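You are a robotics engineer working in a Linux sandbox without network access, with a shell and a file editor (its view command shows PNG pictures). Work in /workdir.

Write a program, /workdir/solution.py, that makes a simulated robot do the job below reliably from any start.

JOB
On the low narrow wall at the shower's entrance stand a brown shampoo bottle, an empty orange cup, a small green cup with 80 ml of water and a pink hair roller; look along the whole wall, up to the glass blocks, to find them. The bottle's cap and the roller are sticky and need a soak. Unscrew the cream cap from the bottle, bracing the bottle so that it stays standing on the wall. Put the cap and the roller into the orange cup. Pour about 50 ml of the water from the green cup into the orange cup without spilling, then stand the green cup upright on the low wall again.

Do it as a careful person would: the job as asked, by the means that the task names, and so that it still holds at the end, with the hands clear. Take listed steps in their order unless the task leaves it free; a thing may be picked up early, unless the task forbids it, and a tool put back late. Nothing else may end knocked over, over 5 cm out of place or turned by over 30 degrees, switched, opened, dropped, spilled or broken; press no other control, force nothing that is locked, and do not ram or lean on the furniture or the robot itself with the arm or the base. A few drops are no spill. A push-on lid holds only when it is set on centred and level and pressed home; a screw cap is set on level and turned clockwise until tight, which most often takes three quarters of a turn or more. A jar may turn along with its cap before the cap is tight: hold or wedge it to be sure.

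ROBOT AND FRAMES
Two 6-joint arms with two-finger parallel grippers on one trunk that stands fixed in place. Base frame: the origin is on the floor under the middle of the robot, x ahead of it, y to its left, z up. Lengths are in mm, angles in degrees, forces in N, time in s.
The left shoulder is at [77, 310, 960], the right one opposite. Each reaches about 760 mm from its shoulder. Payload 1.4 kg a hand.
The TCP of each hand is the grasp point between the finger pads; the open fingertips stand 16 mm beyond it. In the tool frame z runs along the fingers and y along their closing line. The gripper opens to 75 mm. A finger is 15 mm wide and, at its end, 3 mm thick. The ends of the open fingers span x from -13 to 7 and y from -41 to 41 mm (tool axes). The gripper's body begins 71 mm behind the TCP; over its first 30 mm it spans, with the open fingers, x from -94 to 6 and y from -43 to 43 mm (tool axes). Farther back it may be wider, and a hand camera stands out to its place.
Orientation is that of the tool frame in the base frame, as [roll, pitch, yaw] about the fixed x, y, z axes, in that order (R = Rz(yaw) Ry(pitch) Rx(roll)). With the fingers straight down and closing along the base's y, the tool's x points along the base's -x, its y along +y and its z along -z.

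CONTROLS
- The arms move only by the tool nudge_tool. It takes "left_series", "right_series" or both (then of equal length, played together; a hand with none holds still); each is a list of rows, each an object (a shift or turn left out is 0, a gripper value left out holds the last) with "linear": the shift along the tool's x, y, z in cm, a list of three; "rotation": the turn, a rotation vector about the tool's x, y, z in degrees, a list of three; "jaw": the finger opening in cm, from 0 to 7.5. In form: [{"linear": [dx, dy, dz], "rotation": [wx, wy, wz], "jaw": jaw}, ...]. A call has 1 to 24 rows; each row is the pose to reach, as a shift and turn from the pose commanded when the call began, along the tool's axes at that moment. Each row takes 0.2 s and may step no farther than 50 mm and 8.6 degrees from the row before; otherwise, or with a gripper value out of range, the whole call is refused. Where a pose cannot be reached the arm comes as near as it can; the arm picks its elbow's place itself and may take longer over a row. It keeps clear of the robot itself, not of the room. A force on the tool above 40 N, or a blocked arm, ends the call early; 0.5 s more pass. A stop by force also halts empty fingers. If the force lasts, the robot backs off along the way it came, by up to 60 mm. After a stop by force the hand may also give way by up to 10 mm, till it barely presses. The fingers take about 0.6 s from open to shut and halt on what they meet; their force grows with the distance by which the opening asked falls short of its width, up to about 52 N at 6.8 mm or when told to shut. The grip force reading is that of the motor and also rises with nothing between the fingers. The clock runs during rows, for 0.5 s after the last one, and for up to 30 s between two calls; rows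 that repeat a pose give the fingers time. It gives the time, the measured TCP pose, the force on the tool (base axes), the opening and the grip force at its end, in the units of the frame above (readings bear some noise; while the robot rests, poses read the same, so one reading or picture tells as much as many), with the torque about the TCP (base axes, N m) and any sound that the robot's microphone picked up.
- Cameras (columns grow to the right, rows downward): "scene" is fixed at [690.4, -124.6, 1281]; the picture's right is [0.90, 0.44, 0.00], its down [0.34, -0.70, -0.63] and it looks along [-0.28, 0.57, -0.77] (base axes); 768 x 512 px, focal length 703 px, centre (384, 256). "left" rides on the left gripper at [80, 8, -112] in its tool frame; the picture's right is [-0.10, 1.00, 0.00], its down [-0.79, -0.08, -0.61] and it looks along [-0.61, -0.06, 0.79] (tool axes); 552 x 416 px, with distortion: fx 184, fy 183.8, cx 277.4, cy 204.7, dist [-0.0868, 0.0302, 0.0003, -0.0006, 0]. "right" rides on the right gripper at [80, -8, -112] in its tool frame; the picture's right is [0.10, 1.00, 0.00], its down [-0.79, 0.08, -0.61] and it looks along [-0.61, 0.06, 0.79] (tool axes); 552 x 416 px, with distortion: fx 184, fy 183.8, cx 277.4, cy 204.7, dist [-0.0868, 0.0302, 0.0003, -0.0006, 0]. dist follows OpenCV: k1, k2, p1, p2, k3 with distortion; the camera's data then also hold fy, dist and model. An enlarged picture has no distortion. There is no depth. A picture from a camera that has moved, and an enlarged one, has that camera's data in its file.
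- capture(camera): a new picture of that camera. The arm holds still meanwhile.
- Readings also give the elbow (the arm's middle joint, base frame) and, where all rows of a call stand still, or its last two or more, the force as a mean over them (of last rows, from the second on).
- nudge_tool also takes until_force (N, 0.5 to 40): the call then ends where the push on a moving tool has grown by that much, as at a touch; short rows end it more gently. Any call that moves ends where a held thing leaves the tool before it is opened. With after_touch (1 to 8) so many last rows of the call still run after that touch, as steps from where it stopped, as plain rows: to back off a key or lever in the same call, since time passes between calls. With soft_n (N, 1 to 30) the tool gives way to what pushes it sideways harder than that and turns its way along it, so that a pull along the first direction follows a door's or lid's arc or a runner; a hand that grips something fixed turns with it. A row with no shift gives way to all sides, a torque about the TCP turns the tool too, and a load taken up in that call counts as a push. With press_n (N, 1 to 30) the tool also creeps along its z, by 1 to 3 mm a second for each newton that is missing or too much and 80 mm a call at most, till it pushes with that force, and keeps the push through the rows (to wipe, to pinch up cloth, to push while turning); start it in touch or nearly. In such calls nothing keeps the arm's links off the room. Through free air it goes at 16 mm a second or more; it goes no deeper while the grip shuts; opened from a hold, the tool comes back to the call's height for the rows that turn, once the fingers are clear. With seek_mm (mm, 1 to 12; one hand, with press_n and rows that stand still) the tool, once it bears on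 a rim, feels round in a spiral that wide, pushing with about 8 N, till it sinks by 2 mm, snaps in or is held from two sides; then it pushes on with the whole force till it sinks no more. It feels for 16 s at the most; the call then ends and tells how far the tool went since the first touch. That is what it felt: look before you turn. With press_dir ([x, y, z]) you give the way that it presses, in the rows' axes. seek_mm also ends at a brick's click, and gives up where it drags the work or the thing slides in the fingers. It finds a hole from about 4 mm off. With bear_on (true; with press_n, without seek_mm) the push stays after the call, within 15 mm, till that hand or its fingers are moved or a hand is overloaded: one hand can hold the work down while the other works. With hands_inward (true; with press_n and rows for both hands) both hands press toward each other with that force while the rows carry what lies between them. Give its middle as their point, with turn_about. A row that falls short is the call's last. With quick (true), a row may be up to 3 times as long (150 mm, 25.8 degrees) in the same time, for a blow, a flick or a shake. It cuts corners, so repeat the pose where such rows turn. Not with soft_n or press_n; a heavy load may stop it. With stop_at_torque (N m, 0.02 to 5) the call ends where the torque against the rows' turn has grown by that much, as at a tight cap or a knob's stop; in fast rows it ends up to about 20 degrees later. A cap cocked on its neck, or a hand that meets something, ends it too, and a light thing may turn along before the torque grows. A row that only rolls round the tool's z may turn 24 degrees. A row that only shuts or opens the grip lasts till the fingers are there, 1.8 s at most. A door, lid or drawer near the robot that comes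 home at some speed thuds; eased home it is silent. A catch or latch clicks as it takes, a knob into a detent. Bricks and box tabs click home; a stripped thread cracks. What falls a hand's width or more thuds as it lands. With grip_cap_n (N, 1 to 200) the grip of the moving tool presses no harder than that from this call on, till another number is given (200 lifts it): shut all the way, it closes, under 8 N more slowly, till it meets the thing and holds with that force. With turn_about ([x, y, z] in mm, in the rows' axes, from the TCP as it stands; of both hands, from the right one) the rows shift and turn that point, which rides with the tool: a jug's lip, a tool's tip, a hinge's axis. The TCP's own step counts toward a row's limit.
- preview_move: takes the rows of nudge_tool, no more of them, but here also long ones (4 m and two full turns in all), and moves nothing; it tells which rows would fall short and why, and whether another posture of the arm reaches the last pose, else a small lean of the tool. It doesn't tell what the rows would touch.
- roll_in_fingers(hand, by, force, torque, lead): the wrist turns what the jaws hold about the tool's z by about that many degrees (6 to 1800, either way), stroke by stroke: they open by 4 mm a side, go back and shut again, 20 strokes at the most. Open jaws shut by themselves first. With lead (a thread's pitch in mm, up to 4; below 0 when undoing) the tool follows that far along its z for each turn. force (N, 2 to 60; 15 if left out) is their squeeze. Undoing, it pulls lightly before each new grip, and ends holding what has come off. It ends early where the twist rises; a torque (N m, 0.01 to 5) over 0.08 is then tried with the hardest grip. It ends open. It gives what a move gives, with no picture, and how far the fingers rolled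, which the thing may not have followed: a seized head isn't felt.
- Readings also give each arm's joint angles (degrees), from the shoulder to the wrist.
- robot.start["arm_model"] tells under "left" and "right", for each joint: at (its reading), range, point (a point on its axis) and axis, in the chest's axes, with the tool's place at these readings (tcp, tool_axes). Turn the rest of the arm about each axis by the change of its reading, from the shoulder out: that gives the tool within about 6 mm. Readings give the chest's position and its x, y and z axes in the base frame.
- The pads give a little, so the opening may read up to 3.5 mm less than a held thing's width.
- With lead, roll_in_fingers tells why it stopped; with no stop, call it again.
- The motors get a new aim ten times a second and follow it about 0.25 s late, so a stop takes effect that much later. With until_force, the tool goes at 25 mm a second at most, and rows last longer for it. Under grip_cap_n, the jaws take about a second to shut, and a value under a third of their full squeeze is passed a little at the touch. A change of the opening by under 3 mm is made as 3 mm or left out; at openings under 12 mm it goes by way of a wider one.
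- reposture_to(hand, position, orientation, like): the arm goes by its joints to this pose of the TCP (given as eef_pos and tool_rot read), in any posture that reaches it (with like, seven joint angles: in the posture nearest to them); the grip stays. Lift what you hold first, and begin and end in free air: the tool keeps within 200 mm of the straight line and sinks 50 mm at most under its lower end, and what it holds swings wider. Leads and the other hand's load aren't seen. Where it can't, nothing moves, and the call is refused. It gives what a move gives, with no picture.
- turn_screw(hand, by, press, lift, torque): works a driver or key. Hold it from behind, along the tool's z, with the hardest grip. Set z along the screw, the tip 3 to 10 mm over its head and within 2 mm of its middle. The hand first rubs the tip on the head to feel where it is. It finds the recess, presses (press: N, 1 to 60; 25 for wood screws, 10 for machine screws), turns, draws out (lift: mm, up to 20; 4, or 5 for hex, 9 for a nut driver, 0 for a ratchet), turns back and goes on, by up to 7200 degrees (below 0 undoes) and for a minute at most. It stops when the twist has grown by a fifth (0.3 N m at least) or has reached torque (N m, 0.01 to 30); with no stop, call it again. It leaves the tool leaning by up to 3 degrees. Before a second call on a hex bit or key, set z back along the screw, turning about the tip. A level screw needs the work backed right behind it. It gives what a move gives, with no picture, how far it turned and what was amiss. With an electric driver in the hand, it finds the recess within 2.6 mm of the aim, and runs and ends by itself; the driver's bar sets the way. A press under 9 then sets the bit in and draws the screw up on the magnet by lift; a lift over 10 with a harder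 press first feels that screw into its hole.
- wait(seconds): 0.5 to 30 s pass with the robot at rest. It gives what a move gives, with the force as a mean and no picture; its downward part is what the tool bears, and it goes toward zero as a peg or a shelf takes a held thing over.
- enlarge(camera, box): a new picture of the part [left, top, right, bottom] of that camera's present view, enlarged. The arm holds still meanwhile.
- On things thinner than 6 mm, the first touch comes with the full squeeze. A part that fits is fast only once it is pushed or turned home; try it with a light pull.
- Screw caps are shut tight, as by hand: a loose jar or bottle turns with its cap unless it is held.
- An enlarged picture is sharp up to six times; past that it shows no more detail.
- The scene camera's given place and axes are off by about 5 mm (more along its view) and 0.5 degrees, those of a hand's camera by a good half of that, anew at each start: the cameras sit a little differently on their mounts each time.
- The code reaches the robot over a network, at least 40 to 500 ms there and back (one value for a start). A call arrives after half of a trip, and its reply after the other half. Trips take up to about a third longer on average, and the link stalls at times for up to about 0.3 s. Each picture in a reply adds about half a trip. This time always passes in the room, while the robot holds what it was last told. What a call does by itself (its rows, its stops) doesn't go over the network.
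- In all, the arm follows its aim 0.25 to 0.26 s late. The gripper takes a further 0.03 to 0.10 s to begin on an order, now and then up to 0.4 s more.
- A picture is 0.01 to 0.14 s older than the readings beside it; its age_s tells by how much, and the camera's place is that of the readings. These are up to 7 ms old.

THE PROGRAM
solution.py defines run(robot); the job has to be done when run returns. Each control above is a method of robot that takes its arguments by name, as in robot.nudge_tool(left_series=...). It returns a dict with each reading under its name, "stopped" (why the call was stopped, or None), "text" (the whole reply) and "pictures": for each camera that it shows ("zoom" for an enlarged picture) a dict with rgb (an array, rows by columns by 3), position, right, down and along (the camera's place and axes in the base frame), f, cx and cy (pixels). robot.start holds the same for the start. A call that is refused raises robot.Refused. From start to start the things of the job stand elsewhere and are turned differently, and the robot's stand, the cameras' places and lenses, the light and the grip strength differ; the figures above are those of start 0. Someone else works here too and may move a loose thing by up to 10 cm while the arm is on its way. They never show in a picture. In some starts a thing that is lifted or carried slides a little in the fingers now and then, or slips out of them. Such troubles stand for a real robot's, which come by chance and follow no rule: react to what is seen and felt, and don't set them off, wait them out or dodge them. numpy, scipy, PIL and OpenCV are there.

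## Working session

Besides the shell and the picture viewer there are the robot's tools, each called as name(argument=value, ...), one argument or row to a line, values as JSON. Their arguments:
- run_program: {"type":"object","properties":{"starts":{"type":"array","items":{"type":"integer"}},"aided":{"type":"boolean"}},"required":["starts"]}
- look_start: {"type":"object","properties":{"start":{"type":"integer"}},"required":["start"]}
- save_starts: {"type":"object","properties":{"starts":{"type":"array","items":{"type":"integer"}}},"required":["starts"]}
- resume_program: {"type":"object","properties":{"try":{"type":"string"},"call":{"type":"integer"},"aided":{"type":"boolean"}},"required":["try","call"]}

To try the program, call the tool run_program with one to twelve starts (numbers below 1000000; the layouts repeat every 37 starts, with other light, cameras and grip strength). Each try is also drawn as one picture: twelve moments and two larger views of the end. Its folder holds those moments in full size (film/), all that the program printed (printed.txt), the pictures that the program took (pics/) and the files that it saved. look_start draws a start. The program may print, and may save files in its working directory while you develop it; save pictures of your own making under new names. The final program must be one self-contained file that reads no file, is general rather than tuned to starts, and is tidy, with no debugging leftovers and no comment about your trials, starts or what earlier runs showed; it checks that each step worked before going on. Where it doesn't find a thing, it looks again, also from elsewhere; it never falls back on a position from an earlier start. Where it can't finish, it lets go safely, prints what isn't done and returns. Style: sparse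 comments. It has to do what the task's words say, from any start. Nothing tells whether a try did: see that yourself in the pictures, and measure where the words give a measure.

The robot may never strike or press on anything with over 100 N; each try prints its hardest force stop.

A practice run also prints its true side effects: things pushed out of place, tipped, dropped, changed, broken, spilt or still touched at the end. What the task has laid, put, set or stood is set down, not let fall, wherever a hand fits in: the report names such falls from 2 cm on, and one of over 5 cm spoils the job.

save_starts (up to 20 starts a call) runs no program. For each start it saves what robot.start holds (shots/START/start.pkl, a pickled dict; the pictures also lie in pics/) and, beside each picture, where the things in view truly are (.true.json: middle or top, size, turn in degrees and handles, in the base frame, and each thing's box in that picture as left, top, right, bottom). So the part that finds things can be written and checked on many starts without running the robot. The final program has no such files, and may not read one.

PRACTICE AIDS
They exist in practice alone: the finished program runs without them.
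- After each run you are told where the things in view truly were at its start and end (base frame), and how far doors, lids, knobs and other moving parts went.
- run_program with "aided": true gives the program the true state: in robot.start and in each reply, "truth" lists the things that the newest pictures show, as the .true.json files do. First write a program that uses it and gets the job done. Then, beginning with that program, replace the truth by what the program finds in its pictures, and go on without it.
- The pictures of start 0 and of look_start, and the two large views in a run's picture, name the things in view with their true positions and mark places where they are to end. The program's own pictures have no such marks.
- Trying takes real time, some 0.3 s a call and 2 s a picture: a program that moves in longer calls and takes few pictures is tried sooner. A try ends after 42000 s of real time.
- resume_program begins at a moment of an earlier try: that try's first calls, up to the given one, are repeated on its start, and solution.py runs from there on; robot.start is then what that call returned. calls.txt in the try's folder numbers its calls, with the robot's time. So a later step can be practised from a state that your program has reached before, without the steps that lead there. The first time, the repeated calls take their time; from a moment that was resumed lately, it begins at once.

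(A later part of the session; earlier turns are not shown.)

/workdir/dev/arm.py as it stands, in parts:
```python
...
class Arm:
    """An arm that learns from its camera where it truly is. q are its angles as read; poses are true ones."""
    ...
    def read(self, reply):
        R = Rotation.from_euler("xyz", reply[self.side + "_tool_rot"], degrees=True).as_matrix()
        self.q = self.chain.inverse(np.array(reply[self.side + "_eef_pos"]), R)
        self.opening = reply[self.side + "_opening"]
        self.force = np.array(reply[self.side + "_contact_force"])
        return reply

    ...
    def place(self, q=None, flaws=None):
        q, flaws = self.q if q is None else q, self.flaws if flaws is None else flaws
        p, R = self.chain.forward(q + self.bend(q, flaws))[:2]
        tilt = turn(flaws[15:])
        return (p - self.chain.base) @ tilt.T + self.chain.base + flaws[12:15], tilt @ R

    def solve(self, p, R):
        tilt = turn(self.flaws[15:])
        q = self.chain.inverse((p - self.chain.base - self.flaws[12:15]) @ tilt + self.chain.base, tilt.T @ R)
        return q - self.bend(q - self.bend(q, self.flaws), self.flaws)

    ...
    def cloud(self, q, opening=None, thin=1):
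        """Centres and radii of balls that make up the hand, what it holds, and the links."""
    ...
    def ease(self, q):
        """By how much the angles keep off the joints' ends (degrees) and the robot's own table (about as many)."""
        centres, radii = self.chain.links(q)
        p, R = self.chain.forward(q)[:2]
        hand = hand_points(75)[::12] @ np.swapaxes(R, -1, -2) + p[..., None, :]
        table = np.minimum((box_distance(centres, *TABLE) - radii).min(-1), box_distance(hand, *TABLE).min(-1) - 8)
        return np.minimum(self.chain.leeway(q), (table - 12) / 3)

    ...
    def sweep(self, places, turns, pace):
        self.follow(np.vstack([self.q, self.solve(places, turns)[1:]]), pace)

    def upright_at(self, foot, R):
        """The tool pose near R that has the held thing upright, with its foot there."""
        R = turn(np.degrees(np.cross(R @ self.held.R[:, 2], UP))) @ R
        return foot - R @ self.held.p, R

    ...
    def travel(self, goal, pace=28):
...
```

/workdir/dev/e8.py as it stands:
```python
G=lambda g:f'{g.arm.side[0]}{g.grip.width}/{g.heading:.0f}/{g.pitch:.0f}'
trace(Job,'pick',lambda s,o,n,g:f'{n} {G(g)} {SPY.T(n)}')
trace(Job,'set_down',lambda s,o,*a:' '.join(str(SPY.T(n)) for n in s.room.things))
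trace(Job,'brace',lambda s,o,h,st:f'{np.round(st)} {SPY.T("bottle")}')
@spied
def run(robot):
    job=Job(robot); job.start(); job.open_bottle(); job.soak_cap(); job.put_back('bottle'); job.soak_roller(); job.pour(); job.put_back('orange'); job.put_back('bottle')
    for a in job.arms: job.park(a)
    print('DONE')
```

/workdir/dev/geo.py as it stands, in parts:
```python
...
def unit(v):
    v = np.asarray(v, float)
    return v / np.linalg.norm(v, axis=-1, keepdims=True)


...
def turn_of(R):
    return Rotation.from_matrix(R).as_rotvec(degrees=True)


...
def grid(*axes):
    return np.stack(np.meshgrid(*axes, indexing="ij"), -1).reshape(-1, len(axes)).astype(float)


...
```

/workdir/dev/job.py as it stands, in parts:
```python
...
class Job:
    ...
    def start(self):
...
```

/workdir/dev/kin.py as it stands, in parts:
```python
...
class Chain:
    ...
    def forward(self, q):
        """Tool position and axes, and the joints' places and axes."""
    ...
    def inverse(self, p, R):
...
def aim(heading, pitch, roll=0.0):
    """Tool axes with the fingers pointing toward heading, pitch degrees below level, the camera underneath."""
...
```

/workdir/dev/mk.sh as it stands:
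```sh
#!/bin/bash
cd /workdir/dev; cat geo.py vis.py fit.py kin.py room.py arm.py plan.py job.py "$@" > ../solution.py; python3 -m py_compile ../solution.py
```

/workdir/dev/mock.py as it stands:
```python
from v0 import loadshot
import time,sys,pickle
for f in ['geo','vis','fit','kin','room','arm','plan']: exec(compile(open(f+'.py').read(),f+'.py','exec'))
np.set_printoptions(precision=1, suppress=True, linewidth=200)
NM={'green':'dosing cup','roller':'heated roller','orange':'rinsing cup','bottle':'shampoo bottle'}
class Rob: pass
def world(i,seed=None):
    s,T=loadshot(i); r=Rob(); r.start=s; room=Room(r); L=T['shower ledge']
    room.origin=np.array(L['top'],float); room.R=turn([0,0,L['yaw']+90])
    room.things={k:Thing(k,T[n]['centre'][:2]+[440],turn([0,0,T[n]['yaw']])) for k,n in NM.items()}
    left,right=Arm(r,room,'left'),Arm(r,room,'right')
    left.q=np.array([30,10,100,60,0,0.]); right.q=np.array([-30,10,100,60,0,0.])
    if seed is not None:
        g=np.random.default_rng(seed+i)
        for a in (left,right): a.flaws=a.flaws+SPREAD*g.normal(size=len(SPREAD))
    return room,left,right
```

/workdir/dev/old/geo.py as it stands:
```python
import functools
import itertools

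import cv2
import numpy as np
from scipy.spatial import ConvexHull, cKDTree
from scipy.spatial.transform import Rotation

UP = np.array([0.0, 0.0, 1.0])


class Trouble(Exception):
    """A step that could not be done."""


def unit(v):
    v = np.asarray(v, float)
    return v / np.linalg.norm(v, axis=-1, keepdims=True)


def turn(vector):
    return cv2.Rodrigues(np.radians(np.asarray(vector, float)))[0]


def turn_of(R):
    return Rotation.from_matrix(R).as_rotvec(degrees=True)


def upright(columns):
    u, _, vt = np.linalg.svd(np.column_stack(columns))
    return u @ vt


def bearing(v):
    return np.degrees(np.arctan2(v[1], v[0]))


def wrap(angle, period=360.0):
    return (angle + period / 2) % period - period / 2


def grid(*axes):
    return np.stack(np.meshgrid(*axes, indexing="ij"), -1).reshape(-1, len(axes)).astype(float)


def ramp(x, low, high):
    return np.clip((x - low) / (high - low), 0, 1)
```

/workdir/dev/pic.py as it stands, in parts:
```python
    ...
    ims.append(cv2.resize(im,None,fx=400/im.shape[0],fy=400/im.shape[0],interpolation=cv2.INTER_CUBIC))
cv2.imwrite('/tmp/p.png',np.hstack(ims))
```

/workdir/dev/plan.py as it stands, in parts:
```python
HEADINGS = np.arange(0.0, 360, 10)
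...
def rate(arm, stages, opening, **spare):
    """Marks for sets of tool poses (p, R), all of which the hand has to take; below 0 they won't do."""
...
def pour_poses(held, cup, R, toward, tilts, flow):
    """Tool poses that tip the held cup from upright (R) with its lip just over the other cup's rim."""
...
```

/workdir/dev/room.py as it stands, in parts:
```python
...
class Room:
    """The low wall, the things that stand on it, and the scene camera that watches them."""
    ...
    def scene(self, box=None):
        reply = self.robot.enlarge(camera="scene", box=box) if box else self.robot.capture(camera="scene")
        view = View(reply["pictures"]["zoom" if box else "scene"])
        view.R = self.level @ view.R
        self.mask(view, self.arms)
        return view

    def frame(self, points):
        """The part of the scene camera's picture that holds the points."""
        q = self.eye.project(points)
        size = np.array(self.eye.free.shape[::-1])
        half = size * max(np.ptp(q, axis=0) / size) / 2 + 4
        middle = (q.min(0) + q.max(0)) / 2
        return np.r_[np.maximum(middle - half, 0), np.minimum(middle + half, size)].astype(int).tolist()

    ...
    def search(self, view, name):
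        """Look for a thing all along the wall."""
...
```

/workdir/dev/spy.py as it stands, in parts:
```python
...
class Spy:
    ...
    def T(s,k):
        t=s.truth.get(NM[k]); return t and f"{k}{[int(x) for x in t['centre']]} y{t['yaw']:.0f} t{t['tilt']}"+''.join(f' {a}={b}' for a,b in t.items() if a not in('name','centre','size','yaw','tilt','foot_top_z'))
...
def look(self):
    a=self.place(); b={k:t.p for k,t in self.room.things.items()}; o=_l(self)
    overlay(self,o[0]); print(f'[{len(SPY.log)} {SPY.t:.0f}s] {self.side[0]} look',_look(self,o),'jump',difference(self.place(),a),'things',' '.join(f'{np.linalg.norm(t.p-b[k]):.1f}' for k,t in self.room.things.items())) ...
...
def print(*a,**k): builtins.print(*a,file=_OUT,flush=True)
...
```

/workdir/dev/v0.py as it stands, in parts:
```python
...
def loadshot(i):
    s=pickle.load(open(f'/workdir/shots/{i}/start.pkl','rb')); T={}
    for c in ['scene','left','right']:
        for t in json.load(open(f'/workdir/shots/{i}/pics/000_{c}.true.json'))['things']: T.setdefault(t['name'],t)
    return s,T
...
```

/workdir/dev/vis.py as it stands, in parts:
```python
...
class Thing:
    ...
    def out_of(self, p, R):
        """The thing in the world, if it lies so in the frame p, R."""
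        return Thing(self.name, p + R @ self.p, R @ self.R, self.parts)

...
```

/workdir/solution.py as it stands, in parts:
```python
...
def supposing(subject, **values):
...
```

```bash
cd /workdir/dev; cat > t_arms.py <<'E'
from mock import *
import glob
for d in sorted(glob.glob('../runs/01[2-9]*'))+sorted(glob.glob('../runs/0[2-9]*')):
    try: start,log=pickle.load(open(d+'/log.pkl','rb'))
    except Exception as e: continue
    r=Rob(); r.start=start; room=Room(r); A=[Arm(r,room,s) for s in('left','right')]
    for a in A: a.flaws=a.flaws*0
    out=[]
    for i,(n,kw,o) in enumerate(log):
        if 'left_eef_pos' not in o or n!='nudge_tool': continue
        for a in A: a.read(o)
        X,rad=A[0].cloud(A[0].q); Y,rad2=A[1].cloud(A[1].q)
        D=np.linalg.norm(X[:,None]-Y,axis=-1)-rad[:,None]-rad2
        k=np.unravel_index(D.argmin(),D.shape)
        loc=lambda a,X,rad,k: f'L{k-(rad==0).sum()}' if rad[k] else str(((X[k]-a.place()[0])@a.place()[1]).round())
        if 'other arm' in o['text']: print('   BLOCK',i+1,D.min().round(1),loc(A[0],X,rad,k[0]),loc(A[1],Y,rad2,k[1]))
        else: out.append((D.min().round(1),i+1,loc(A[0],X,rad,k[0]),loc(A[1],Y,rad2,k[1])))
    out.sort(); print(d); seen=set()
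    for o in out[:40]:
        if o[2:] not in seen and len(seen)<4: seen.add(o[2:]); print('      ',*o)
E
python3 t_arms.py
```

```text
../runs/012_start3
       17.8 103 [-94.  25. -52.] L17
       45.9 13 [ -6. -40.  16.] L17
       67.0 104 [ -7. -28.  16.] L17
       89.9 101 [-94. -47. -53.] [-94.  60. -52.]
../runs/013_start3
       0.4 169 [  3. -22.   3.] [-29. -27. -10.]
       0.5 168 [  6. -25.  16.] [-15. -24. -10.]
       0.5 172 [  6. -29. -10.] [-39. -31. -20.]
       0.9 173 [  7. -18.  16.] [-17. -20.  -5.]
../runs/014_start16
       8.7 207 [-94.  26. -52.] [-29.  27. -10.]
       9.2 178 [-94.  25. -52.] [-33.  29. -14.]
       10.8 193 [-94.  25. -52.] [-33.  24. -14.]
       11.2 218 [-94.  25. -52.] [-25.  21.  -5.]
../runs/014_start3
       0.2 161 [ -3. -20.   9.] [-24. -24.  -5.]
       0.5 163 [ -3. -20.  10.] [-25. -24.  -5.]
       0.5 175 [ -4. -20.  11.] [-24. -24.  -5.]
       0.6 149 [ -3. -23.  16.] [-17. -24.  -5.]
   BLOCK 184 20.0 [-94.  37. -52.] [-25. -15.  -5.]
../runs/015_start16
       8.0 162 [-94. -26. -52.] [-33.  24. -14.]
       8.2 151 [-94. -26. -52.] [-29.  24. -10.]
       8.3 164 [-94. -26. -52.] [-33.  23. -14.]
       8.6 150 [-94. -26. -52.] [-29.  22. -10.]
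   BLOCK 191 13.6 [ 100.   19. -101.] L19
../runs/015_start3
       0.7 148 [  7. -24.   3.] [-22. -27. -10.]
       0.7 159 [  3. -20.  10.] [-17. -24.  -5.]
       0.7 178 [  6. -24.  10.] [-19. -25. -10.]
       0.9 145 [  7. -25.   9.] [-14. -27. -10.]
```

```bash
cd /workdir/dev; cat t_self.py; grep -ln preview *.py; python3 - <<'E'
import pickle,glob
for d in sorted(glob.glob('../runs/*/log.pkl')):
    try: s,log=pickle.load(open(d,'rb'))
    except Exception as e: continue
    P=[e for e in log if e[0]=='preview_move']
    if P:
        print(d,len(P)); 
        for e in P[:3]: print(e[2].keys(),e[2]['text'][:600])
E
cat e3.py | head -40
```

```text
from base import *
import collections,re
for f in ['geo','vis','fit','kin']: exec(open(f+'.py').read())
M,ch,D=pickle.load(open('../runs/007_start36/D.pkl','rb'))
C={s:Chain(M[s],np.array(ch)) for s in M}
print(collections.Counter((d[0],d[1] if d[0]=='body' else '',re.sub(r'[-\d.]+','#',d[3])[:200]) for d in D if len(d)==4))
HP=hand_points(75)
for s in C:
    L=[]
    for d in D:
        if d[0]=='body' and d[1]==s:
            B,rad=C[s].links(d[2]); c=(box_distance(B,(-75,-422,797),(160,422,857))-rad); p,R=C[s].forward(d[2])[:2]
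            L.append((round(c.min()),int(c.argmin()),round(box_distance(HP@R.T+p,(-75,-422,797),(160,422,857)).min()),'ok' if 'every row' in d[3] else 'X'))
    print(s,' '.join(f'{a}/{b}{"" if c>40 else "h%d"%c}{e}' for a,b,c,e in sorted(L)))
print(' '.join(f"{d[1]:.0f}{'ok' if 'every row' in d[3] else 'X'}" for d in sorted([d for d in D if d[0]=='arms'],key=lambda d:d[1])))
print()
L=[]
for d in D:
    if d[0]=='body':
        s=d[1]; B,rad=C[s].links(d[2]); c=(box_distance(B,(-75,-422,797),(160,422,857))-rad)
        m=re.search(r'short by ([\d.]+) mm and ([\d.]+)',d[3])
        if c.min()>6 and (m or c.min()<16): L.append((round(c.min()),s[0],int(c.argmin()),d[2].round().tolist(),B[c.argmin()].round().tolist(),c[[5,6,7,8,9,11,12,13]].round().tolist(),m.groups() if m else 'ok'))
for l in sorted(L,key=lambda l:l[0]): print(*l)
e1.py
e5.py
spy.py
def run(robot):
    r=robot.start; T=truth(r); D=[]
    cam=r['pictures']['scene']
    for n in ['shampoo bottle','rinsing cup','dosing cup','heated roller']:
        c=proj(cam,T[n]['centre']); w=110 if 'bottle' in n else 64
        e=robot.enlarge(camera='scene',box=[int(c[0]-w),int(c[1]-w*2/3),int(c[0]+w),int(c[1]+w*2/3)])
        D.append(('scene',n,r,e['pictures']['zoom']))
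    B,O,G,Ro=[np.array(T[n]['centre']) for n in ['shampoo bottle','rinsing cup','dosing cup','heated roller']]
    def look(side,p,R,tag):
        try: o=robot.reposture_to(hand=side,position=list(map(float,p)),orientation=R2rpy(R).tolist())
        except robot.Refused as e:
            print(tag,'refused',e); return
        o=robot.nudge_tool(**{side+'_series':[{}]})
        pp,RR=pose(o,side)
        print(tag,pp-p,np.degrees(rlog(RR@R.T)),o[side+'_joint angles'],o[side+'_contact_force'])
        D.append((side,tag,o,robot.capture(camera=side)['pictures'][side]))
        D.append((side,tag+'z',o,robot.enlarge(camera=side,box=[138,60,414,268])['pictures']['zoom']))
    robot.reposture_to(hand='right',position=[330,-300,800],orientation=[180,0,180])
    look('left',[B[0],B[1],700],down(0),'b0')
    look('left',[B[0],B[1],660],down(0),'b1')
    look('left',[B[0],B[1],660],down(60),'b2')
    look('left',[B[0],B[1],660],down(-60),'b3')
    look('left',[G[0]-60,G[1]-30,640],down(0,60),'g0')
    look('left',[O[0],O[1],600],down(0),'o0')
    look('left',[O[0],O[1],580],down(-30,70),'o1')
    look('left',[Ro[0],Ro[1],580],down(-30),'r0')
    look('left',[Ro[0],Ro[1],680],down(-30),'r1')
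    look('left',[300,300,800],down(0),'h')
    look('right',[Ro[0],Ro[1],580],down(0),'r2')
    look('right',[O[0],O[1],600],down(30,70),'o2')
    look('right',[O[0]-40,O[1]+40,620],down(60,20),'o3')
    save('D',D)
```

```bash
cd /workdir/dev; cat e5.py | sed -n '1,45p'; python3 - <<'E'
import pickle
M,ch,D=pickle.load(open('../runs/007_start36/D.pkl','rb'))
A=[d for d in D if d[0]=='arms']
print(' '.join(f"{d[1]:.0f}{'ok' if 'every row' in d[3] else 'X'}" for d in sorted(A,key=lambda d:d[1])))
print(A[0][3]); print([d[3] for d in A if 'every row' not in d[3]][:2])
E
```

```text
import pickle
def run(robot):
    r=robot.start; D=[]
    C={s:Chain(r['arm_model'][s],np.array(r['chest position'])) for s in ['left','right']}
    pose=lambda o,s:(np.array(o[s+'_eef_pos']),Rotation.from_euler('xyz',o[s+'_tool_rot'],degrees=True).as_matrix())
    rpy=lambda R:Rotation.from_matrix(R).as_euler('xyz',degrees=True).tolist()
    rng=np.random.default_rng(1)
    def pre(s,cur,p,R):
        p0,R0=cur
        return robot.preview_move(**{s+'_series':[{'linear':(R0.T@(p-p0)/10).tolist(),'rotation':turn_of(R0.T@R).tolist()}]})['text']
    def rep(s,p,R):
        o=robot.reposture_to(hand=s,position=list(map(float,p)),orientation=rpy(R)); return pose(o,s),o
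    rep('left',[230,520,850],aim(0,90))
    cur,o=rep('right',[345,100,720],aim(55,35))
    HP=hand_points(75)
    n=0
    while n<160:
        p=np.array([rng.uniform(290,400),rng.uniform(150,330),rng.uniform(500,640)]); R=aim(bearing(p-C['right'].base)+rng.normal()*12,rng.uniform(0,70))
        q,room=C['right'].inverse(p,R)
        if room<1: continue
        B,rad=C['right'].links(q); c=(box_distance(B,(-75,-422,797),(160,422,857))-rad).min()
        if not -35<c<35: continue
        n+=1; D.append(('body','right',q,pre('right',cur,p,R)))
    rep('right',[300,-300,800],aim(0,90))
    cur,o=rep('left',[330,150,720],aim(-30,90)); n=0
    while n<120:
        p=np.array([rng.uniform(250,400),rng.uniform(-150,300),rng.uniform(470,640)]); R=aim(bearing(p-C['left'].base)+rng.normal()*20,rng.uniform(10,110),rng.uniform(-60,60))
        q,room=C['left'].inverse(p,R)
        if room<1: continue
        B,rad=C['left'].links(q); X=np.vstack([B,HP@R.T+p]); c=(box_distance(X,(-75,-422,797),(160,422,857))-np.r_[rad,0*HP[:,0]]).min()
        if not -25<c<40: continue
        n+=1; D.append(('body','left',q,pre('left',cur,p,R)))
    rep('left',[300,400,850],aim(0,90))
    cr,o=rep('right',[380,140,720],aim(58,15)); D.append(('rightpose',o))
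    robot.nudge_tool(right_series=[{'jaw':4.0}]*4,left_series=[{'jaw':3.5}]*4)
    cur,o=rep('left',[390,280,850],aim(30,90)); D.append(('leftpose',o)); cr=pose(o,'right')
    tree=cKDTree(hand_points(40)@cr[1].T+cr[0]); n=0
    while n<200:
        p=cr[0]+np.array([15,25,60])+rng.normal(size=3)*15; R=aim(rng.uniform(-70,140),90)
        q,room=C['left'].inverse(p,R)
        if room<1: continue
        c=tree.query(hand_points(35)@R.T+p)[0].min()
        if c>40: continue
        n+=1; D.append(('arms',c,q,pre('left',cur,p,R)))
    pickle.dump((r['arm_model'],r['chest position'],D),open('D.pkl','wb'))
1ok 1ok 1ok 1ok 1ok 1ok 1ok 1ok 2ok 2ok 2ok 2ok 2ok 2ok 2ok 2ok 2ok 2ok 2ok 2ok 2ok 2ok 2ok 2ok 2ok 3ok 3ok 3ok 3ok 3ok 3ok 3ok 3ok 4ok 4ok 4ok 4ok 5ok 5ok 6ok 6ok 6ok 6ok 6ok 7ok 7ok 7ok 7ok 8ok 8ok 8ok 8ok 9ok 9ok 9ok 9ok 10ok 10ok 10ok 11ok 11ok 11ok 11ok 11ok 12ok 12ok 12ok 12ok 13ok 13ok 13ok 13ok 14ok 14ok 14ok 14ok 14ok 15ok 15ok 15ok 15ok 15ok 15ok 15ok 15ok 16ok 16ok 16ok 16ok 16ok 16ok 17ok 17ok 17ok 17ok 17ok 18ok 18ok 18ok 18ok 18ok 18ok 19ok 19ok 19ok 19ok 19ok 19ok 19ok 19ok 19ok 20ok 20ok 21ok 21ok 21ok 21ok 21ok 21ok 21ok 22ok 22ok 22ok 22ok 22ok 22ok 23ok 23ok 23ok 23ok 23ok 23ok 23ok 23ok 23ok 23ok 23ok 23ok 23ok 24ok 24ok 24ok 24ok 24ok 24ok 25ok 25ok 25ok 25ok 25ok 25ok 25ok 26ok 26ok 26ok 26ok 27ok 27ok 27ok 27ok 27ok 27ok 28ok 28ok 28ok 28ok 28ok 28ok 29ok 29ok 29ok 29ok 29ok 30ok 30ok 30ok 30ok 31ok 31ok 31ok 31ok 31ok 32ok 32ok 32ok 32ok 32ok 33ok 33ok 34ok 34ok 35ok 36ok 36ok 37ok 37ok 38ok 39ok 39ok 39ok
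every row is in reach
[]
```

```bash
cd /workdir/dev; cat > e9.py <<'E'
import pickle,re
def run(robot):
    room=Room(robot); A=[Arm(robot,room,s) for s in('left','right')]; D=[]
    for a in A: a.flaws=a.flaws*0
    rng=np.random.default_rng(1)
    rpy=lambda R:Rotation.from_matrix(R).as_euler('xyz',degrees=True).tolist()
    def rep(a,p,R):
        o=robot.reposture_to(hand=a.side,position=list(map(float,p)),orientation=rpy(R))
        for b in A: b.read(o)
        a.order=np.array(p,float),R
    def gap(a,q,b):
        X,r=a.cloud(q,thin=2); Y,s=b.cloud(b.q,thin=2); return (np.linalg.norm(X[:,None]-Y,axis=-1)-r[:,None]-s).min()
    robot.nudge_tool(right_series=[{'jaw':4.0}]*4,left_series=[{'jaw':4.0}]*4)
    for hs,p,R in ((1,[400,140,690],aim(55,25)),(0,[480,0,690],aim(-38,30)),(1,[450,0,760],aim(40,80,30))):
        h,t=A[hs],A[1-hs]; sg=1 if t.side=='left' else -1
        rep(t,[330,sg*380,830],aim(0,90)); rep(h,p,R); rep(t,[420,sg*330,850],aim(0,90)); n=0
        while n<170:
            c=np.array(p)-R[:,2]*rng.uniform(-20,170); R2=aim(rng.uniform(-180,180),rng.uniform(60,120))
            p2=c+rng.normal(size=3)*35+[0,0,20]-R2@[-30,0,-rng.uniform(0,120)]
            d=unit(rng.normal(size=3)*.7+[0,sg*.6,.6]); p1=p2+d*170
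            Q=t.chain.inverse(np.linspace(p1,p2,5),np.tile(R2,(5,1,1)))
            if t.ease(Q).min()<3 or gap(t,Q[0],h)<60 or gap(t,Q[-1],h)>3: continue
            p0,R0=t.order; n+=1
            txt=robot.preview_move(**{t.side+'_series':[{'linear':(R0.T@(x-p0)/10).tolist(),'rotation':turn_of(R0.T@R2).tolist()} for x in np.linspace(p1,p2,18)]})['text']
            D.append((hs,h.chain.inverse(*h.order),p1,p2,R2,txt))
    pickle.dump((robot.start['arm_model'],robot.start['chest position'],D),open('D.pkl','wb'))
E
./mk.sh e9.py
```

```text
(no output)
```

run_program(
  starts=[16],
  aided=true,
)

```text
start 16: the program ran to its end; ended at 196 s after 520 calls; force stops 1, the hardest at 40 N; side effects: none; picture: runs/016_start16/film.png
truly, at the start (base frame, mm): shampoo bottle middle [544.0, 48.0, 521.0], turned -102.0 degrees; shampoo bottle cap middle [544.0, 48.0, 615.0], turned -102.0 degrees; rinsing cup middle [361.0, -131.0, 488.0], turned 38.0 degrees; heated roller middle [318.0, -198.0, 470.0], turned -44.0 degrees; dosing cup middle [482.0, -31.0, 470.0], turned 39.0 degrees; shower ledge top [410.0, -84.0, 440.0], turned -45.0 degrees
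truly, at the end (base frame, mm): shampoo bottle middle [544.0, 48.0, 521.0], turned -102.0 degrees; shampoo bottle cap middle [544.0, 48.0, 615.0], turned -102.0 degrees; rinsing cup middle [361.0, -131.0, 488.0], turned 38.0 degrees; heated roller middle [318.0, -198.0, 470.0], turned -44.0 degrees; dosing cup middle [482.0, -31.0, 470.0], turned 39.0 degrees; shower ledge top [410.0, -84.0, 440.0], turned -45.0 degrees
truly, parts that move: washing machine soap drawer slides from 0 (shut) to 200 (open) mm: 0 at the start, 0 to 0 on the way, 0 at the end
```

```bash
cd /workdir/dev; cat ../runs/016_start16/calls.txt | grep -v preview | cut -c1-200; cat > t_self3.py <<'E'
from mock import *
import re,collections
M,ch,D=pickle.load(open('../runs/016_start16/D.pkl','rb'))
print(D[0][-1][:900])
r=Rob(); r.start=loadshot(16)[0]; room=Room(r); A=[Arm(r,room,s) for s in('left','right')]
for a in A: a.flaws=a.flaws*0; a.opening=40
S=[]
for i,(hs,qh,p1,p2,R2,txt) in enumerate(D):
    h,t=A[hs],A[1-hs]; P=np.linspace(p1,p2,18)
    m=re.search(r'row (\d+): the arm would meet the other arm; short by ([\d.]+) mm',txt)
    if m:
        k=int(m[1])-1; p=P[k]+unit(p1-p2)*float(m[2])
    elif 'every row' in txt: p=p2
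    else: continue
    q=t.chain.inverse(p,R2); X,rad=t.cloud(q); Y,rad2=h.cloud(qh)
    G=np.linalg.norm(X[:,None]-Y,axis=-1)-rad[:,None]-rad2; kk=np.unravel_index(G.argmin(),G.shape)
    loc=lambda a,q,X,rad,k: f'L{k-(rad==0).sum()}' if rad[k] else str(((X[k]-a.place(q)[0])@a.place(q)[1]).round())
    S.append((i//170,bool(m),k if m else -1,hs,q,qh,round(G.min()),loc(t,q,X,rad,kk[0]),loc(h,qh,Y,rad2,kk[1])))
pickle.dump(S,open('self3.pkl','wb'))
for g in range(3):
    print(g,'block',sorted(s[6] for s in S if s[0]==g and s[1])); print('ok',sum(1 for s in S if s[0]==g and not s[1]))
for s in sorted([s for s in S if s[1]],key=lambda s:-s[6])[:30]: print(s[0],s[2],*s[6:])
E
python3 t_self3.py
```

```text
1 1.6 s nudge_tool
2 2.9 s reposture_to
3 4.3 s reposture_to
4 5.3 s reposture_to
175 31.5 s reposture_to
176 32.8 s reposture_to
177 33.9 s reposture_to
348 169.5 s reposture_to
349 170.7 s reposture_to
350 171.8 s reposture_to
left hand would fall short: row 13, 14, 15, 16, 17, 18 (row 13: the arm would meet the other arm; short by 5.0 mm and 0.0 degrees; no clear posture reaches the last pose from here; it does with the tool turned by [-28.0, 10.0, -4.0] degrees about the base axes)
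0 block [-19, -11, -7, -6, -4, -3, -3, -3, -2, -2, -2, -1, -1, -1, 0, 0, 1, 1, 1, 1, 1, 1, 1, 1, 1, 1, 1, 1, 1, 1, 1, 1, 1, 1, 1, 1, 1, 1, 1, 1, 1, 1, 1, 1, 1, 1, 1, 1, 1, 1, 2, 2, 2, 2, 2, 2, 2, 2, 2, 2, 2, 2, 2, 2, 2, 2, 2, 2, 2, 2, 2, 2, 2, 2, 2, 2, 3, 3, 3, 3, 3, 3, 3, 3, 3, 4, 4, 12, 12, 12, 14, 16, 17, 19, 20, 22, 22, 22, 23, 23, 23, 23, 23, 23, 25, 26]
ok 64
1 block [-63, -58, -57, -57, -55, -52, -51, -49, -49, -49, -45, -42, -42, -41, -40, -40, -39, -38, -38, -38, -38, -38, -37, -36, -36, -36, -36, -35, -35, -35, -34, -34, -34, -34, -33, -33, -33, -33, -32, -32, -32, -32, -32, -32, -31, -31, -31, -31, -31, -31, -31, -31, -31, -30, -30, -30, -30, -30, -30, -30, -30, -30, -30, -30, -30, -30, -29, -29, -29, -29, -29, -29, -29, -29, -29, -29, -28, -28, -28, -28, -28, -28, -28, -28, -28, -28, -28, -28, -28, -28, -28, -28, -27, -27, -27, -27, -27, -27, -27, -27, -27, -27, -27, -27, -26, -26, -26, -26, -26, -26, -26, -26, -26, -26, -26, -25, -25, -25, -25, -25, -25, -25, -25, -25, -25, -25, -24, -24, -24, -23, -23, -23, -23, -22, -22, -22, -22, -22, -22, -22, -21, -15, -11, -10, -8, -4, 0]
ok 23
2 block [-24, -12, -7, -7, -6, -6, -6, -3, -2, -2, -1, 0, 0, 1, 1, 1, 1, 1, 1, 2, 2, 2, 2, 2, 2, 2, 2, 2, 2, 2, 2, 2, 2, 3, 3, 3, 3, 3, 3, 4, 4, 4, 4, 5, 5, 6, 6, 6, 6, 6, 7, 7, 7, 8, 8, 8, 9, 9, 9, 9, 10, 10, 10, 10, 10, 10, 10, 10, 10, 11, 11, 11, 12, 12, 12, 12, 12, 12, 12, 12, 12, 12, 13, 13, 13, 13, 14, 14, 14, 15, 15, 15, 15, 16, 16, 16, 16, 16, 16, 16, 17, 17, 17, 17, 18, 18, 18, 18, 18, 18, 18, 18, 19, 19, 19, 19, 19, 20, 20, 20, 20, 20, 20, 21, 21, 21, 21, 22, 22, 23, 23, 23, 23, 23, 23, 24, 24, 24, 24, 24, 24, 25, 25, 25, 25, 25, 25, 25, 26, 26, 26, 26, 27, 27, 27, 27, 27, 28, 29, 29, 29, 30, 30, 30, 30, 30, 31, 31, 32, 33]
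ok 0
2 4 33 L19 L16
2 9 32 L19 L16
2 7 31 L19 L16
2 7 31 L19 L16
2 8 30 L19 L15
2 10 30 L19 L16
2 8 30 L18 L16
2 7 30 L19 L16
2 11 30 L19 L16
2 6 29 L18 L16
2 9 29 L19 L14
2 7 29 L19 L16
2 10 28 L19 L16
2 8 27 L19 L16
2 8 27 L19 L14
2 10 27 L19 L16
2 9 27 L19 L16
2 6 27 L19 L16
0 7 26 L19 [-94.  42. -52.]
2 8 26 L19 L16
2 6 26 L19 L14
2 5 26 L18 L16
2 8 26 L19 L13
0 7 25 [-56. -38. -38.] L19
2 5 25 [-78. -41. -49.] L19
2 6 25 L19 L16
2 6 25 L19 L14
2 10 25 L19 L19
2 7 25 L19 L12
2 7 25 [-64. -39. -42.] [  6.  43. -86.]
```

```bash
cd /workdir/dev; cat > t_self4.py <<'E'
from mock import *
from scipy.optimize import least_squares
S=[s for s in pickle.load(open('self3.pkl','rb')) if s[0]!=1]
r=Rob(); r.start=loadshot(16)[0]; room=Room(r); A=[Arm(r,room,s) for s in('left','right')]
for a in A: a.flaws=a.flaws*0; a.opening=40
for s in sorted([s for s in S if s[1] and not(s[7][0]=='L' and s[8][0]=='L')],key=lambda s:-s[6])[:70]: print(s[0],s[2],*s[6:],end=' | ')
print()
def frames(a,q):
    p,R,P,ax=a.chain.forward(q); return p,R,P[2],P[3],P[4],-ax[4]
F=[(frames(A[1-s[3]],s[4]),frames(A[s[3]],s[5]),s[1]) for s in S]
t=np.linspace(0,1,9)[:,None]
def balls(f,x):
    p,R,E,K,W,b=f; d=unit(W-K)
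    return [(p+(np.r_[x[0],0,x[1]]+t*np.r_[x[2]-x[0],0,x[3]-x[1]])@R.T,x[4]),(K+x[5]*b+t*(W-K+(x[6]-x[5])*b+x[10]*d),x[7]),(K+np.linspace(0,1,20)[:,None]*(E-K),x[8]),(p+(np.r_[x[11],0,x[12]]+t*np.r_[x[13]-x[11],0,x[14]-x[12]])@R.T,x[9])]
def dist(f,g,x):
    return np.array([[np.linalg.norm(a[:,None]-b,axis=-1).min()-r-s for b,s in balls(g,x)] for a,r in balls(f,x)])
def res(x):
    return [ (d if bl else min(d,0)) for f,g,bl in F for d in [dist(f,g,x).min()]]
best=None
for x0 in ([-44,-70,-44,-190,50,-30,-30,55,45,15,0,0,-120,80,-112],[-44,-40,-44,-190,45,0,0,60,50,25,0,-44,-80,-20,-30]):
    o=least_squares(res,np.array(x0,float),loss='soft_l1',max_nfev=40); e=np.array(res(o.x)); print(o.x,np.percentile(e,[2,10,50,90,98]))
    import collections; print(collections.Counter(tuple(map(int,np.unravel_index(dist(f,g,o.x).argmin(),(4,4)))) for f,g,bl in F if bl))
E
python3 t_self4.py
```

```text
0 7 26 L19 [-94.  42. -52.] | 0 7 25 [-56. -38. -38.] L19 | 2 5 25 [-78. -41. -49.] L19 | 2 7 25 [-64. -39. -42.] [  6.  43. -86.] | 2 5 24 [-48. -43. -77.] L19 | 0 10 23 [-41. -32. -22.] L19 | 0 8 23 [-25. -26.  -5.] L19 | 0 6 23 [-76. -36. -46.] L19 | 0 6 23 L19 [-38.  42. -50.] | 0 6 23 [-94. -42. -52.] L19 | 0 6 23 [-37. -30. -18.] L19 | 2 6 23 L19 [ -1.  43. -77.] | 2 10 23 [-94.  38. -86.] [  73.   19. -112.] | 2 7 23 [  77.  -19. -101.] [ 100.   19. -134.] | 2 12 23 [-76. -26. -46.] [ 100.   19. -134.] | 2 7 23 [-94. -43. -64.] [  6.  43. -78.] | 0 7 22 L19 [-94.  43. -64.] | 0 10 22 [-88. -41. -50.] L18 | 0 8 22 [-94.  26. -52.] L19 | 2 9 21 [ 100.  -19. -115.] [  77.   19. -101.] | 2 12 21 L19 [-64.  39. -42.] | 2 10 21 [-94. -42. -52.] [   8.   12. -124.] | 0 7 20 [-20. -25.   0.] L19 | 2 7 20 [-94.  43. -64.] [  77.   19. -134.] | 2 10 20 [-94. -42. -52.] [  6.  43. -86.]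 | 0 6 19 L19 [-94.  43. -86.] | 2 7 19 L18 [  6.  43. -86.] | 2 7 19 [-88. -41. -50.] [ -1.  43. -86.] | 2 8 19 [-94. -42. -52.] [-76.  43. -86.] | 2 8 18 [-19. -29. -16.] [  6.  43. -86.] | 2 13 18 [-94.  42. -52.] [  91.   19. -134.] | 2 9 18 [-94. -26. -52.] [ -26.   22. -177.] | 2 8 18 L19 [  6.  43. -64.] | 0 7 17 [-88. -38. -50.] L18 | 2 7 17 [-94.  43. -78.] [  6.  43. -86.] | 2 11 17 L19 [  6.  43. -86.] | 0 9 16 [-7. 23. 16.] [-94.  43. -78.] | 2 13 16 [-38. -42. -50.] L19 | 2 6 16 [-94. -42. -52.] [   8.   12. -117.] | 2 7 16 [-94.  42. -52.] [-64.  43. -62.] | 2 10 16 [-94. -43. -86.] [-16.  25.   6.] | 2 6 16 L19 [  6.  43. -86.] | 2 10 16 [  7. -35. -30.] [-32.  43. -77.] | 2 11 15 [-94.  42. -52.] [ 100.   19. -134.] | 2 8 15 [ -1. -39. -42.] [  6.  43. -86.] | 2 6 15 [-94.  13. -62.] [-14.  42. -50.] | 0 9 14 [-94.  26. -52.] [-94. -13. -86.] | 2 7 14 [  77.  -19. -134.] [ 100.   19. -115.] | 2 12 14 [-94.  42. -52.] [ -39.   28. -192.] | 2 10 13 [-35. -43. -62.] [  6.  43. -86.] | 2 10 13 [-94. -43. -86.] L19 | 2 11 13 L18 [  6.  42. -50.] | 0 17 12 L16 [-94.  42. -52.] | 0 7 12 [-16.  25.   6.] L19 | 0 8 12 [ -6. -20.  16.] [-94.  42. -52.] | 2 12 12 [-94. -26. -52.] [ -26.   22. -177.] | 2 11 12 [-94. -42. -52.] L16 | 2 8 12 [-94.  43. -78.] L16 | 2 9 12 [-94.  43. -64.] [  6.  43. -86.] | 2 12 12 [-94.  42. -52.] L16 | 2 9 12 [-94. -42. -52.] L17 | 2 11 12 [-94.  38. -62.] L16 | 2 7 12 [-94. -42. -52.] L16 | 2 10 11 [-35. -43. -62.] L19 | 2 6 11 [-94. -43. -78.] L16 | 2 9 10 [-88. -38. -50.] [ -1.  43. -86.] | 2 8 10 L19 [  35.   12. -124.] | 2 8 10 [-88.  41. -50.] [-48.  43. -86.] | 2 9 10 [-94.  42. -52.] [ 100.   19. -129.] | 2 9 10 [-32.  43. -77.] L16 | 
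[ -88.9  -39.3  -20.5 -242.9   13.5  -54.2  -65.2   34.4   52.2    8.4    6.2   -0.7 -122.8   93.   -96.2] [-18.9 -11.1   0.   19.9  35. ]
Counter({(1, 2): 75, (1, 1): 74, (1, 0): 28, (0, 1): 26, (0, 0): 24, (3, 0): 13, (3, 1): 9, (1, 3): 8, (0, 2): 7, (2, 0): 5, (3, 2): 4, (3, 3): 2, (2, 1): 1})
[-104.4  -53.   -32.  -250.9    7.4   80.   -67.3   37.5   51.4    6.6   -1.5   16.  -143.2  -41.3   18. ] [-16.8  -7.5   0.   24.9  41.5]
Counter({(1, 1): 75, (1, 2): 67, (1, 0): 36, (0, 1): 21, (1, 3): 18, (3, 1): 13, (3, 3): 12, (3, 0): 10, (0, 2): 7, (0, 3): 5, (0, 0): 5, (2, 1): 4, (2, 0): 2, (3, 2): 1})
```

```bash
cd /workdir/dev; cat >> spy.py <<'E'
import io,os
class _P(pickle.Pickler):
    def persistent_id(s,o):
        if isinstance(o,Spy): return 'robot'
        if isinstance(o,type) and o.__module__==__name__: return o.__name__
class _U(pickle.Unpickler):
    def persistent_load(s,i): return SPY if i=='robot' else globals()[i]
def checkpoint(job):
    with supposing(job.room.eye,maps={},rgb=None,hsv=None,raw=None,near=None): _P(open(f'ck{BASE+len(SPY.log)}.pkl','wb')).dump(job)
BASE=0
def restore(run,call):
    global BASE
    BASE=call; SPY.log+=[]; return _U(open(f'/workdir/runs/{run}/ck{call}.pkl','rb')).load()
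def _ck(name):
    f=getattr(Job,name)
    def g(self,*a,**k):
        o=f(self,*a,**k); checkpoint(self); print(f'CK {BASE+len(SPY.log)} after {name}'); return o
    setattr(Job,name,g)
for _n in 'start','pick','set_down','put_in','open_bottle','brace': _ck(_n)
E
cat > replay.py <<'E'
import sys,pickle,os,glob,cv2,copy
d=glob.glob('/workdir/runs/'+sys.argv[1]+'*')[0]
src=open(sys.argv[2] if len(sys.argv)>2 else d+'/solution.py').read()
start,log=pickle.load(open(d+'/log.pkl','rb'))
os.makedirs('/tmp/replay',exist_ok=True); os.chdir('/tmp/replay')
class Refused(Exception): pass
class R:
    Refused=Refused; start=start; i=0
    def __getattr__(s,name):
        def call(**kw):
            n,k,o=log[s.i]; s.i+=1
            assert n==name,(s.i,n,name)
            o=dict(o)
            if o.get('pictures'): o['pictures']={c:{**p,'rgb':cv2.imdecode(p['rgb'],1)} for c,p in o['pictures'].items()}
            return o
        return call
G={'__name__':'solution'}; exec(compile(src,'solution.py','exec'),G); G['run'](R())
E
./mk.sh spy.py e8.py; time python3 replay.py 015_start16 ../solution.py; grep CK /tmp/replay/trace.txt; tail -3 /tmp/replay/trace.txt; cp /tmp/replay/ck* ../runs/015_start16/; ls -la /tmp/replay | head
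```

```text
CK 26 after start
CK 50 after pick
CK 62 after set_down
CK 88 after pick
CK 101 after set_down
CK 121 after brace
CK 184 after open_bottle
CK 203 after put_in
CK 241 after pick
CK 259 after set_down
CK 286 after pick
CK 307 after put_in
CK 335 after pick
CK 373 after set_down
[373 623s cpu0.8]  set_down orange[360, -131, 488] y44 t0 bottle[533, 37, 521] y-107 t0 green[451, -64, 470] y0 t0
[375 632s cpu0.0] r travel q [ 44. -20. 116.  54.  -4. -53.] err [0.44, -0.51, 0.03, 0.03, -0.33, 0.05]
DONE
total 69568
drwxr-xr-x 2 agent agent     4096 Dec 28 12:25 .
drwxrwxrwt 5 root  root      4096 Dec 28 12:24 ..
-rw-r--r-- 1 agent agent  1609541 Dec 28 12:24 ck101.pkl
-rw-r--r-- 1 agent agent  1609541 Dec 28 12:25 ck121.pkl
-rw-r--r-- 1 agent agent  1612009 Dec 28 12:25 ck184.pkl
-rw-r--r-- 1 agent agent  1609535 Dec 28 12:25 ck203.pkl
-rw-r--r-- 1 agent agent  1609407 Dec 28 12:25 ck241.pkl
-rw-r--r-- 1 agent agent  1609535 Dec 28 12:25 ck259.pkl
-rw-r--r-- 1 agent agent  1609030 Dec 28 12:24 ck26.pkl
real	0m41.519s
user	0m39.311s
sys	0m1.162s
```

```bash
cd /workdir/dev; cat > e10.py <<'E'
@spied
def run(robot):
    job=restore('015_start16',335); arm=job.right; room=job.room; cup=room.things['orange']
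    flow,tilt=33,59; tilts=np.linspace(0,62,7); C=[]
    place=arm.held.out_of(*arm.place()).p
    for way in 0,180:
        poses=[pour_poses(arm.held,cup,aim(h,90),aim(h+way,0)[:,2],tilts,flow) for h in HEADINGS]
        marks=rate(arm,zip(*(np.swapaxes(part,0,1) for part in zip(*poses))),None,orange=10)
        print(way,[(int(h),round(m)) for h,m in zip(HEADINGS,marks) if m>0])
        C+=[(abs(unit((cup.p-room.eye.p)[:2])@aim(h+way,0)[:2,2]),h,way) for h,m in zip(HEADINGS,marks) if m>2]
    _,heading,way=min(C); print(min(C))
    def poses(*tilts):
        R = arm.upright_at(place, aim(heading, 90))[1]
        return pour_poses(arm.held, room.things["orange"], R, aim(heading + way, 0)[:, 2], np.linspace(*tilts, 12), flow)
    arm.travel(arm.solve(*poses(0, 0))[0], pace=12)
    arm.look()
    T=[0,25,30,34,38,42,46,50,55,59]
    for a,b in itertools.pairwise(T):
        arm.sweep(*poses(a,b),pace=10 if a==0 else 3)
        room.scene(room.frame(cup.p+grid((-50,50),(-50,50),(10,150))))
        print(len(robot.log),b,robot.T('green'))
    robot.wait(seconds=3)
    arm.sweep(*poses(tilt,0),pace=10)
E
./mk.sh spy.py e10.py
```

```text
(no output)
```

resume_program(
  try="015_start16",
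  call=335,
  aided=true,
)

```text
start 16: the program ran to its end; ended at 601 s after 26 calls; force stops 0; side effects: spilled 17 ml or g; dosing cup is still touched; something was spilt; picture: runs/017_start16/film.png
truly, at the start (base frame, mm): shampoo bottle middle [544.0, 48.0, 521.0], turned -102.0 degrees; shampoo bottle cap middle [544.0, 48.0, 615.0], turned -102.0 degrees; rinsing cup middle [361.0, -131.0, 488.0], turned 38.0 degrees; heated roller middle [318.0, -198.0, 470.0], turned -44.0 degrees; dosing cup middle [482.0, -31.0, 470.0], turned 39.0 degrees; shower ledge top [410.0, -84.0, 440.0], turned -45.0 degrees
truly, at the end (base frame, mm): shampoo bottle middle [533.0, 37.0, 521.0], turned -107.0 degrees; shampoo bottle cap middle [357.0, -124.0, 457.0], turned -2.0 degrees; rinsing cup middle [359.0, -132.0, 488.0], turned 44.0 degrees; heated roller middle [359.0, -142.0, 497.0], turned -44.0 degrees; dosing cup middle [386.0, -65.0, 525.0], turned -60.0 degrees; shower ledge top [410.0, -84.0, 440.0], turned -45.0 degrees
```

```bash
cd /workdir/dev; cat ../runs/017_start16/trace.txt | cut -c1-400; cat > sheet.py <<'E'
import pickle,sys,cv2,numpy as np,glob
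d=glob.glob('/workdir/runs/'+sys.argv[1]+'*')[0]; cam=sys.argv[2]; cols=int(sys.argv[3]); H=int(sys.argv[4]); lo,hi=(list(map(int,sys.argv[5].split(':'))) if sys.argv[5:] else (0,9999)); crop=list(map(int,sys.argv[6].split(','))) if sys.argv[6:] else None
start,log=pickle.load(open(d+'/log.pkl','rb')); ims=[]
for i,(n,kw,o) in enumerate(log):
    if o.get('pictures') and n in('enlarge','capture') and (kw['camera']==cam or cam=='all' or cam=='hand' and kw['camera']!='scene') and lo<=i+1<=hi:
        im=cv2.imdecode(list(o['pictures'].values())[0]['rgb'],1)[...,::-1]
        if crop: im=im[crop[1]:crop[3],crop[0]:crop[2]]
        im=np.ascontiguousarray(cv2.resize(im,None,fx=H/im.shape[0],fy=H/im.shape[0],interpolation=cv2.INTER_AREA)); cv2.putText(im,str(i+1),(4,16),0,.55,(0,255,255),2); ims.append(im)
W=max(i.shape[1] for i in ims); ims=[np.pad(i,((0,H-i.shape[0]),(0,W-i.shape[1]),(0,0))) for i in ims]; ims+=[0*ims[0]]*(-len(ims)%cols)
cv2.imwrite('/tmp/p.png',np.vstack([np.hstack(ims[k:k+cols]) for k in range(0,len(ims),cols)]))
E
python3 sheet.py 017 scene 4 440 8:99 150,0,620,512
```

```text
0 [(120, 3), (130, 11), (280, 5), (290, 12), (300, 11)]
180 [(70, 14), (80, 15), (90, 15), (100, 15), (110, 15), (310, 15), (320, 15), (330, 15), (340, 14), (350, 14)]
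(np.float64(0.025030030665427413), np.float64(70.0), 180)
[3 550s cpu0.1] r travel q [ 41.  87.  67.  27.  -1. -31.] err [0.16, -0.67, 0.64, -0.72, -0.37, 0.33]
[4 550s] r look held 0.60/32 [ 1.4  0.4 46.9] [ -0.2  -0.2 -57.3] o1.00/85 b0.90/19 vague 1.5 jump [-1.1  0.4  0.9  0.2  0.4  0. ] things 0.7 0.0
6 25 green[379, -77, 554] y-58 t24
8 30 green[382, -77, 560] y-56 t30
10 34 green[380, -77, 557] y-55 t34
12 38 green[380, -78, 557] y-54 t38
14 42 green[380, -77, 557] y-52 t42
16 46 green[380, -77, 559] y-50 t47
18 50 green[380, -77, 559] y-48 t50
20 55 green[379, -77, 561] y-45 t56
22 59 green[380, -78, 562] y-43 t59
```

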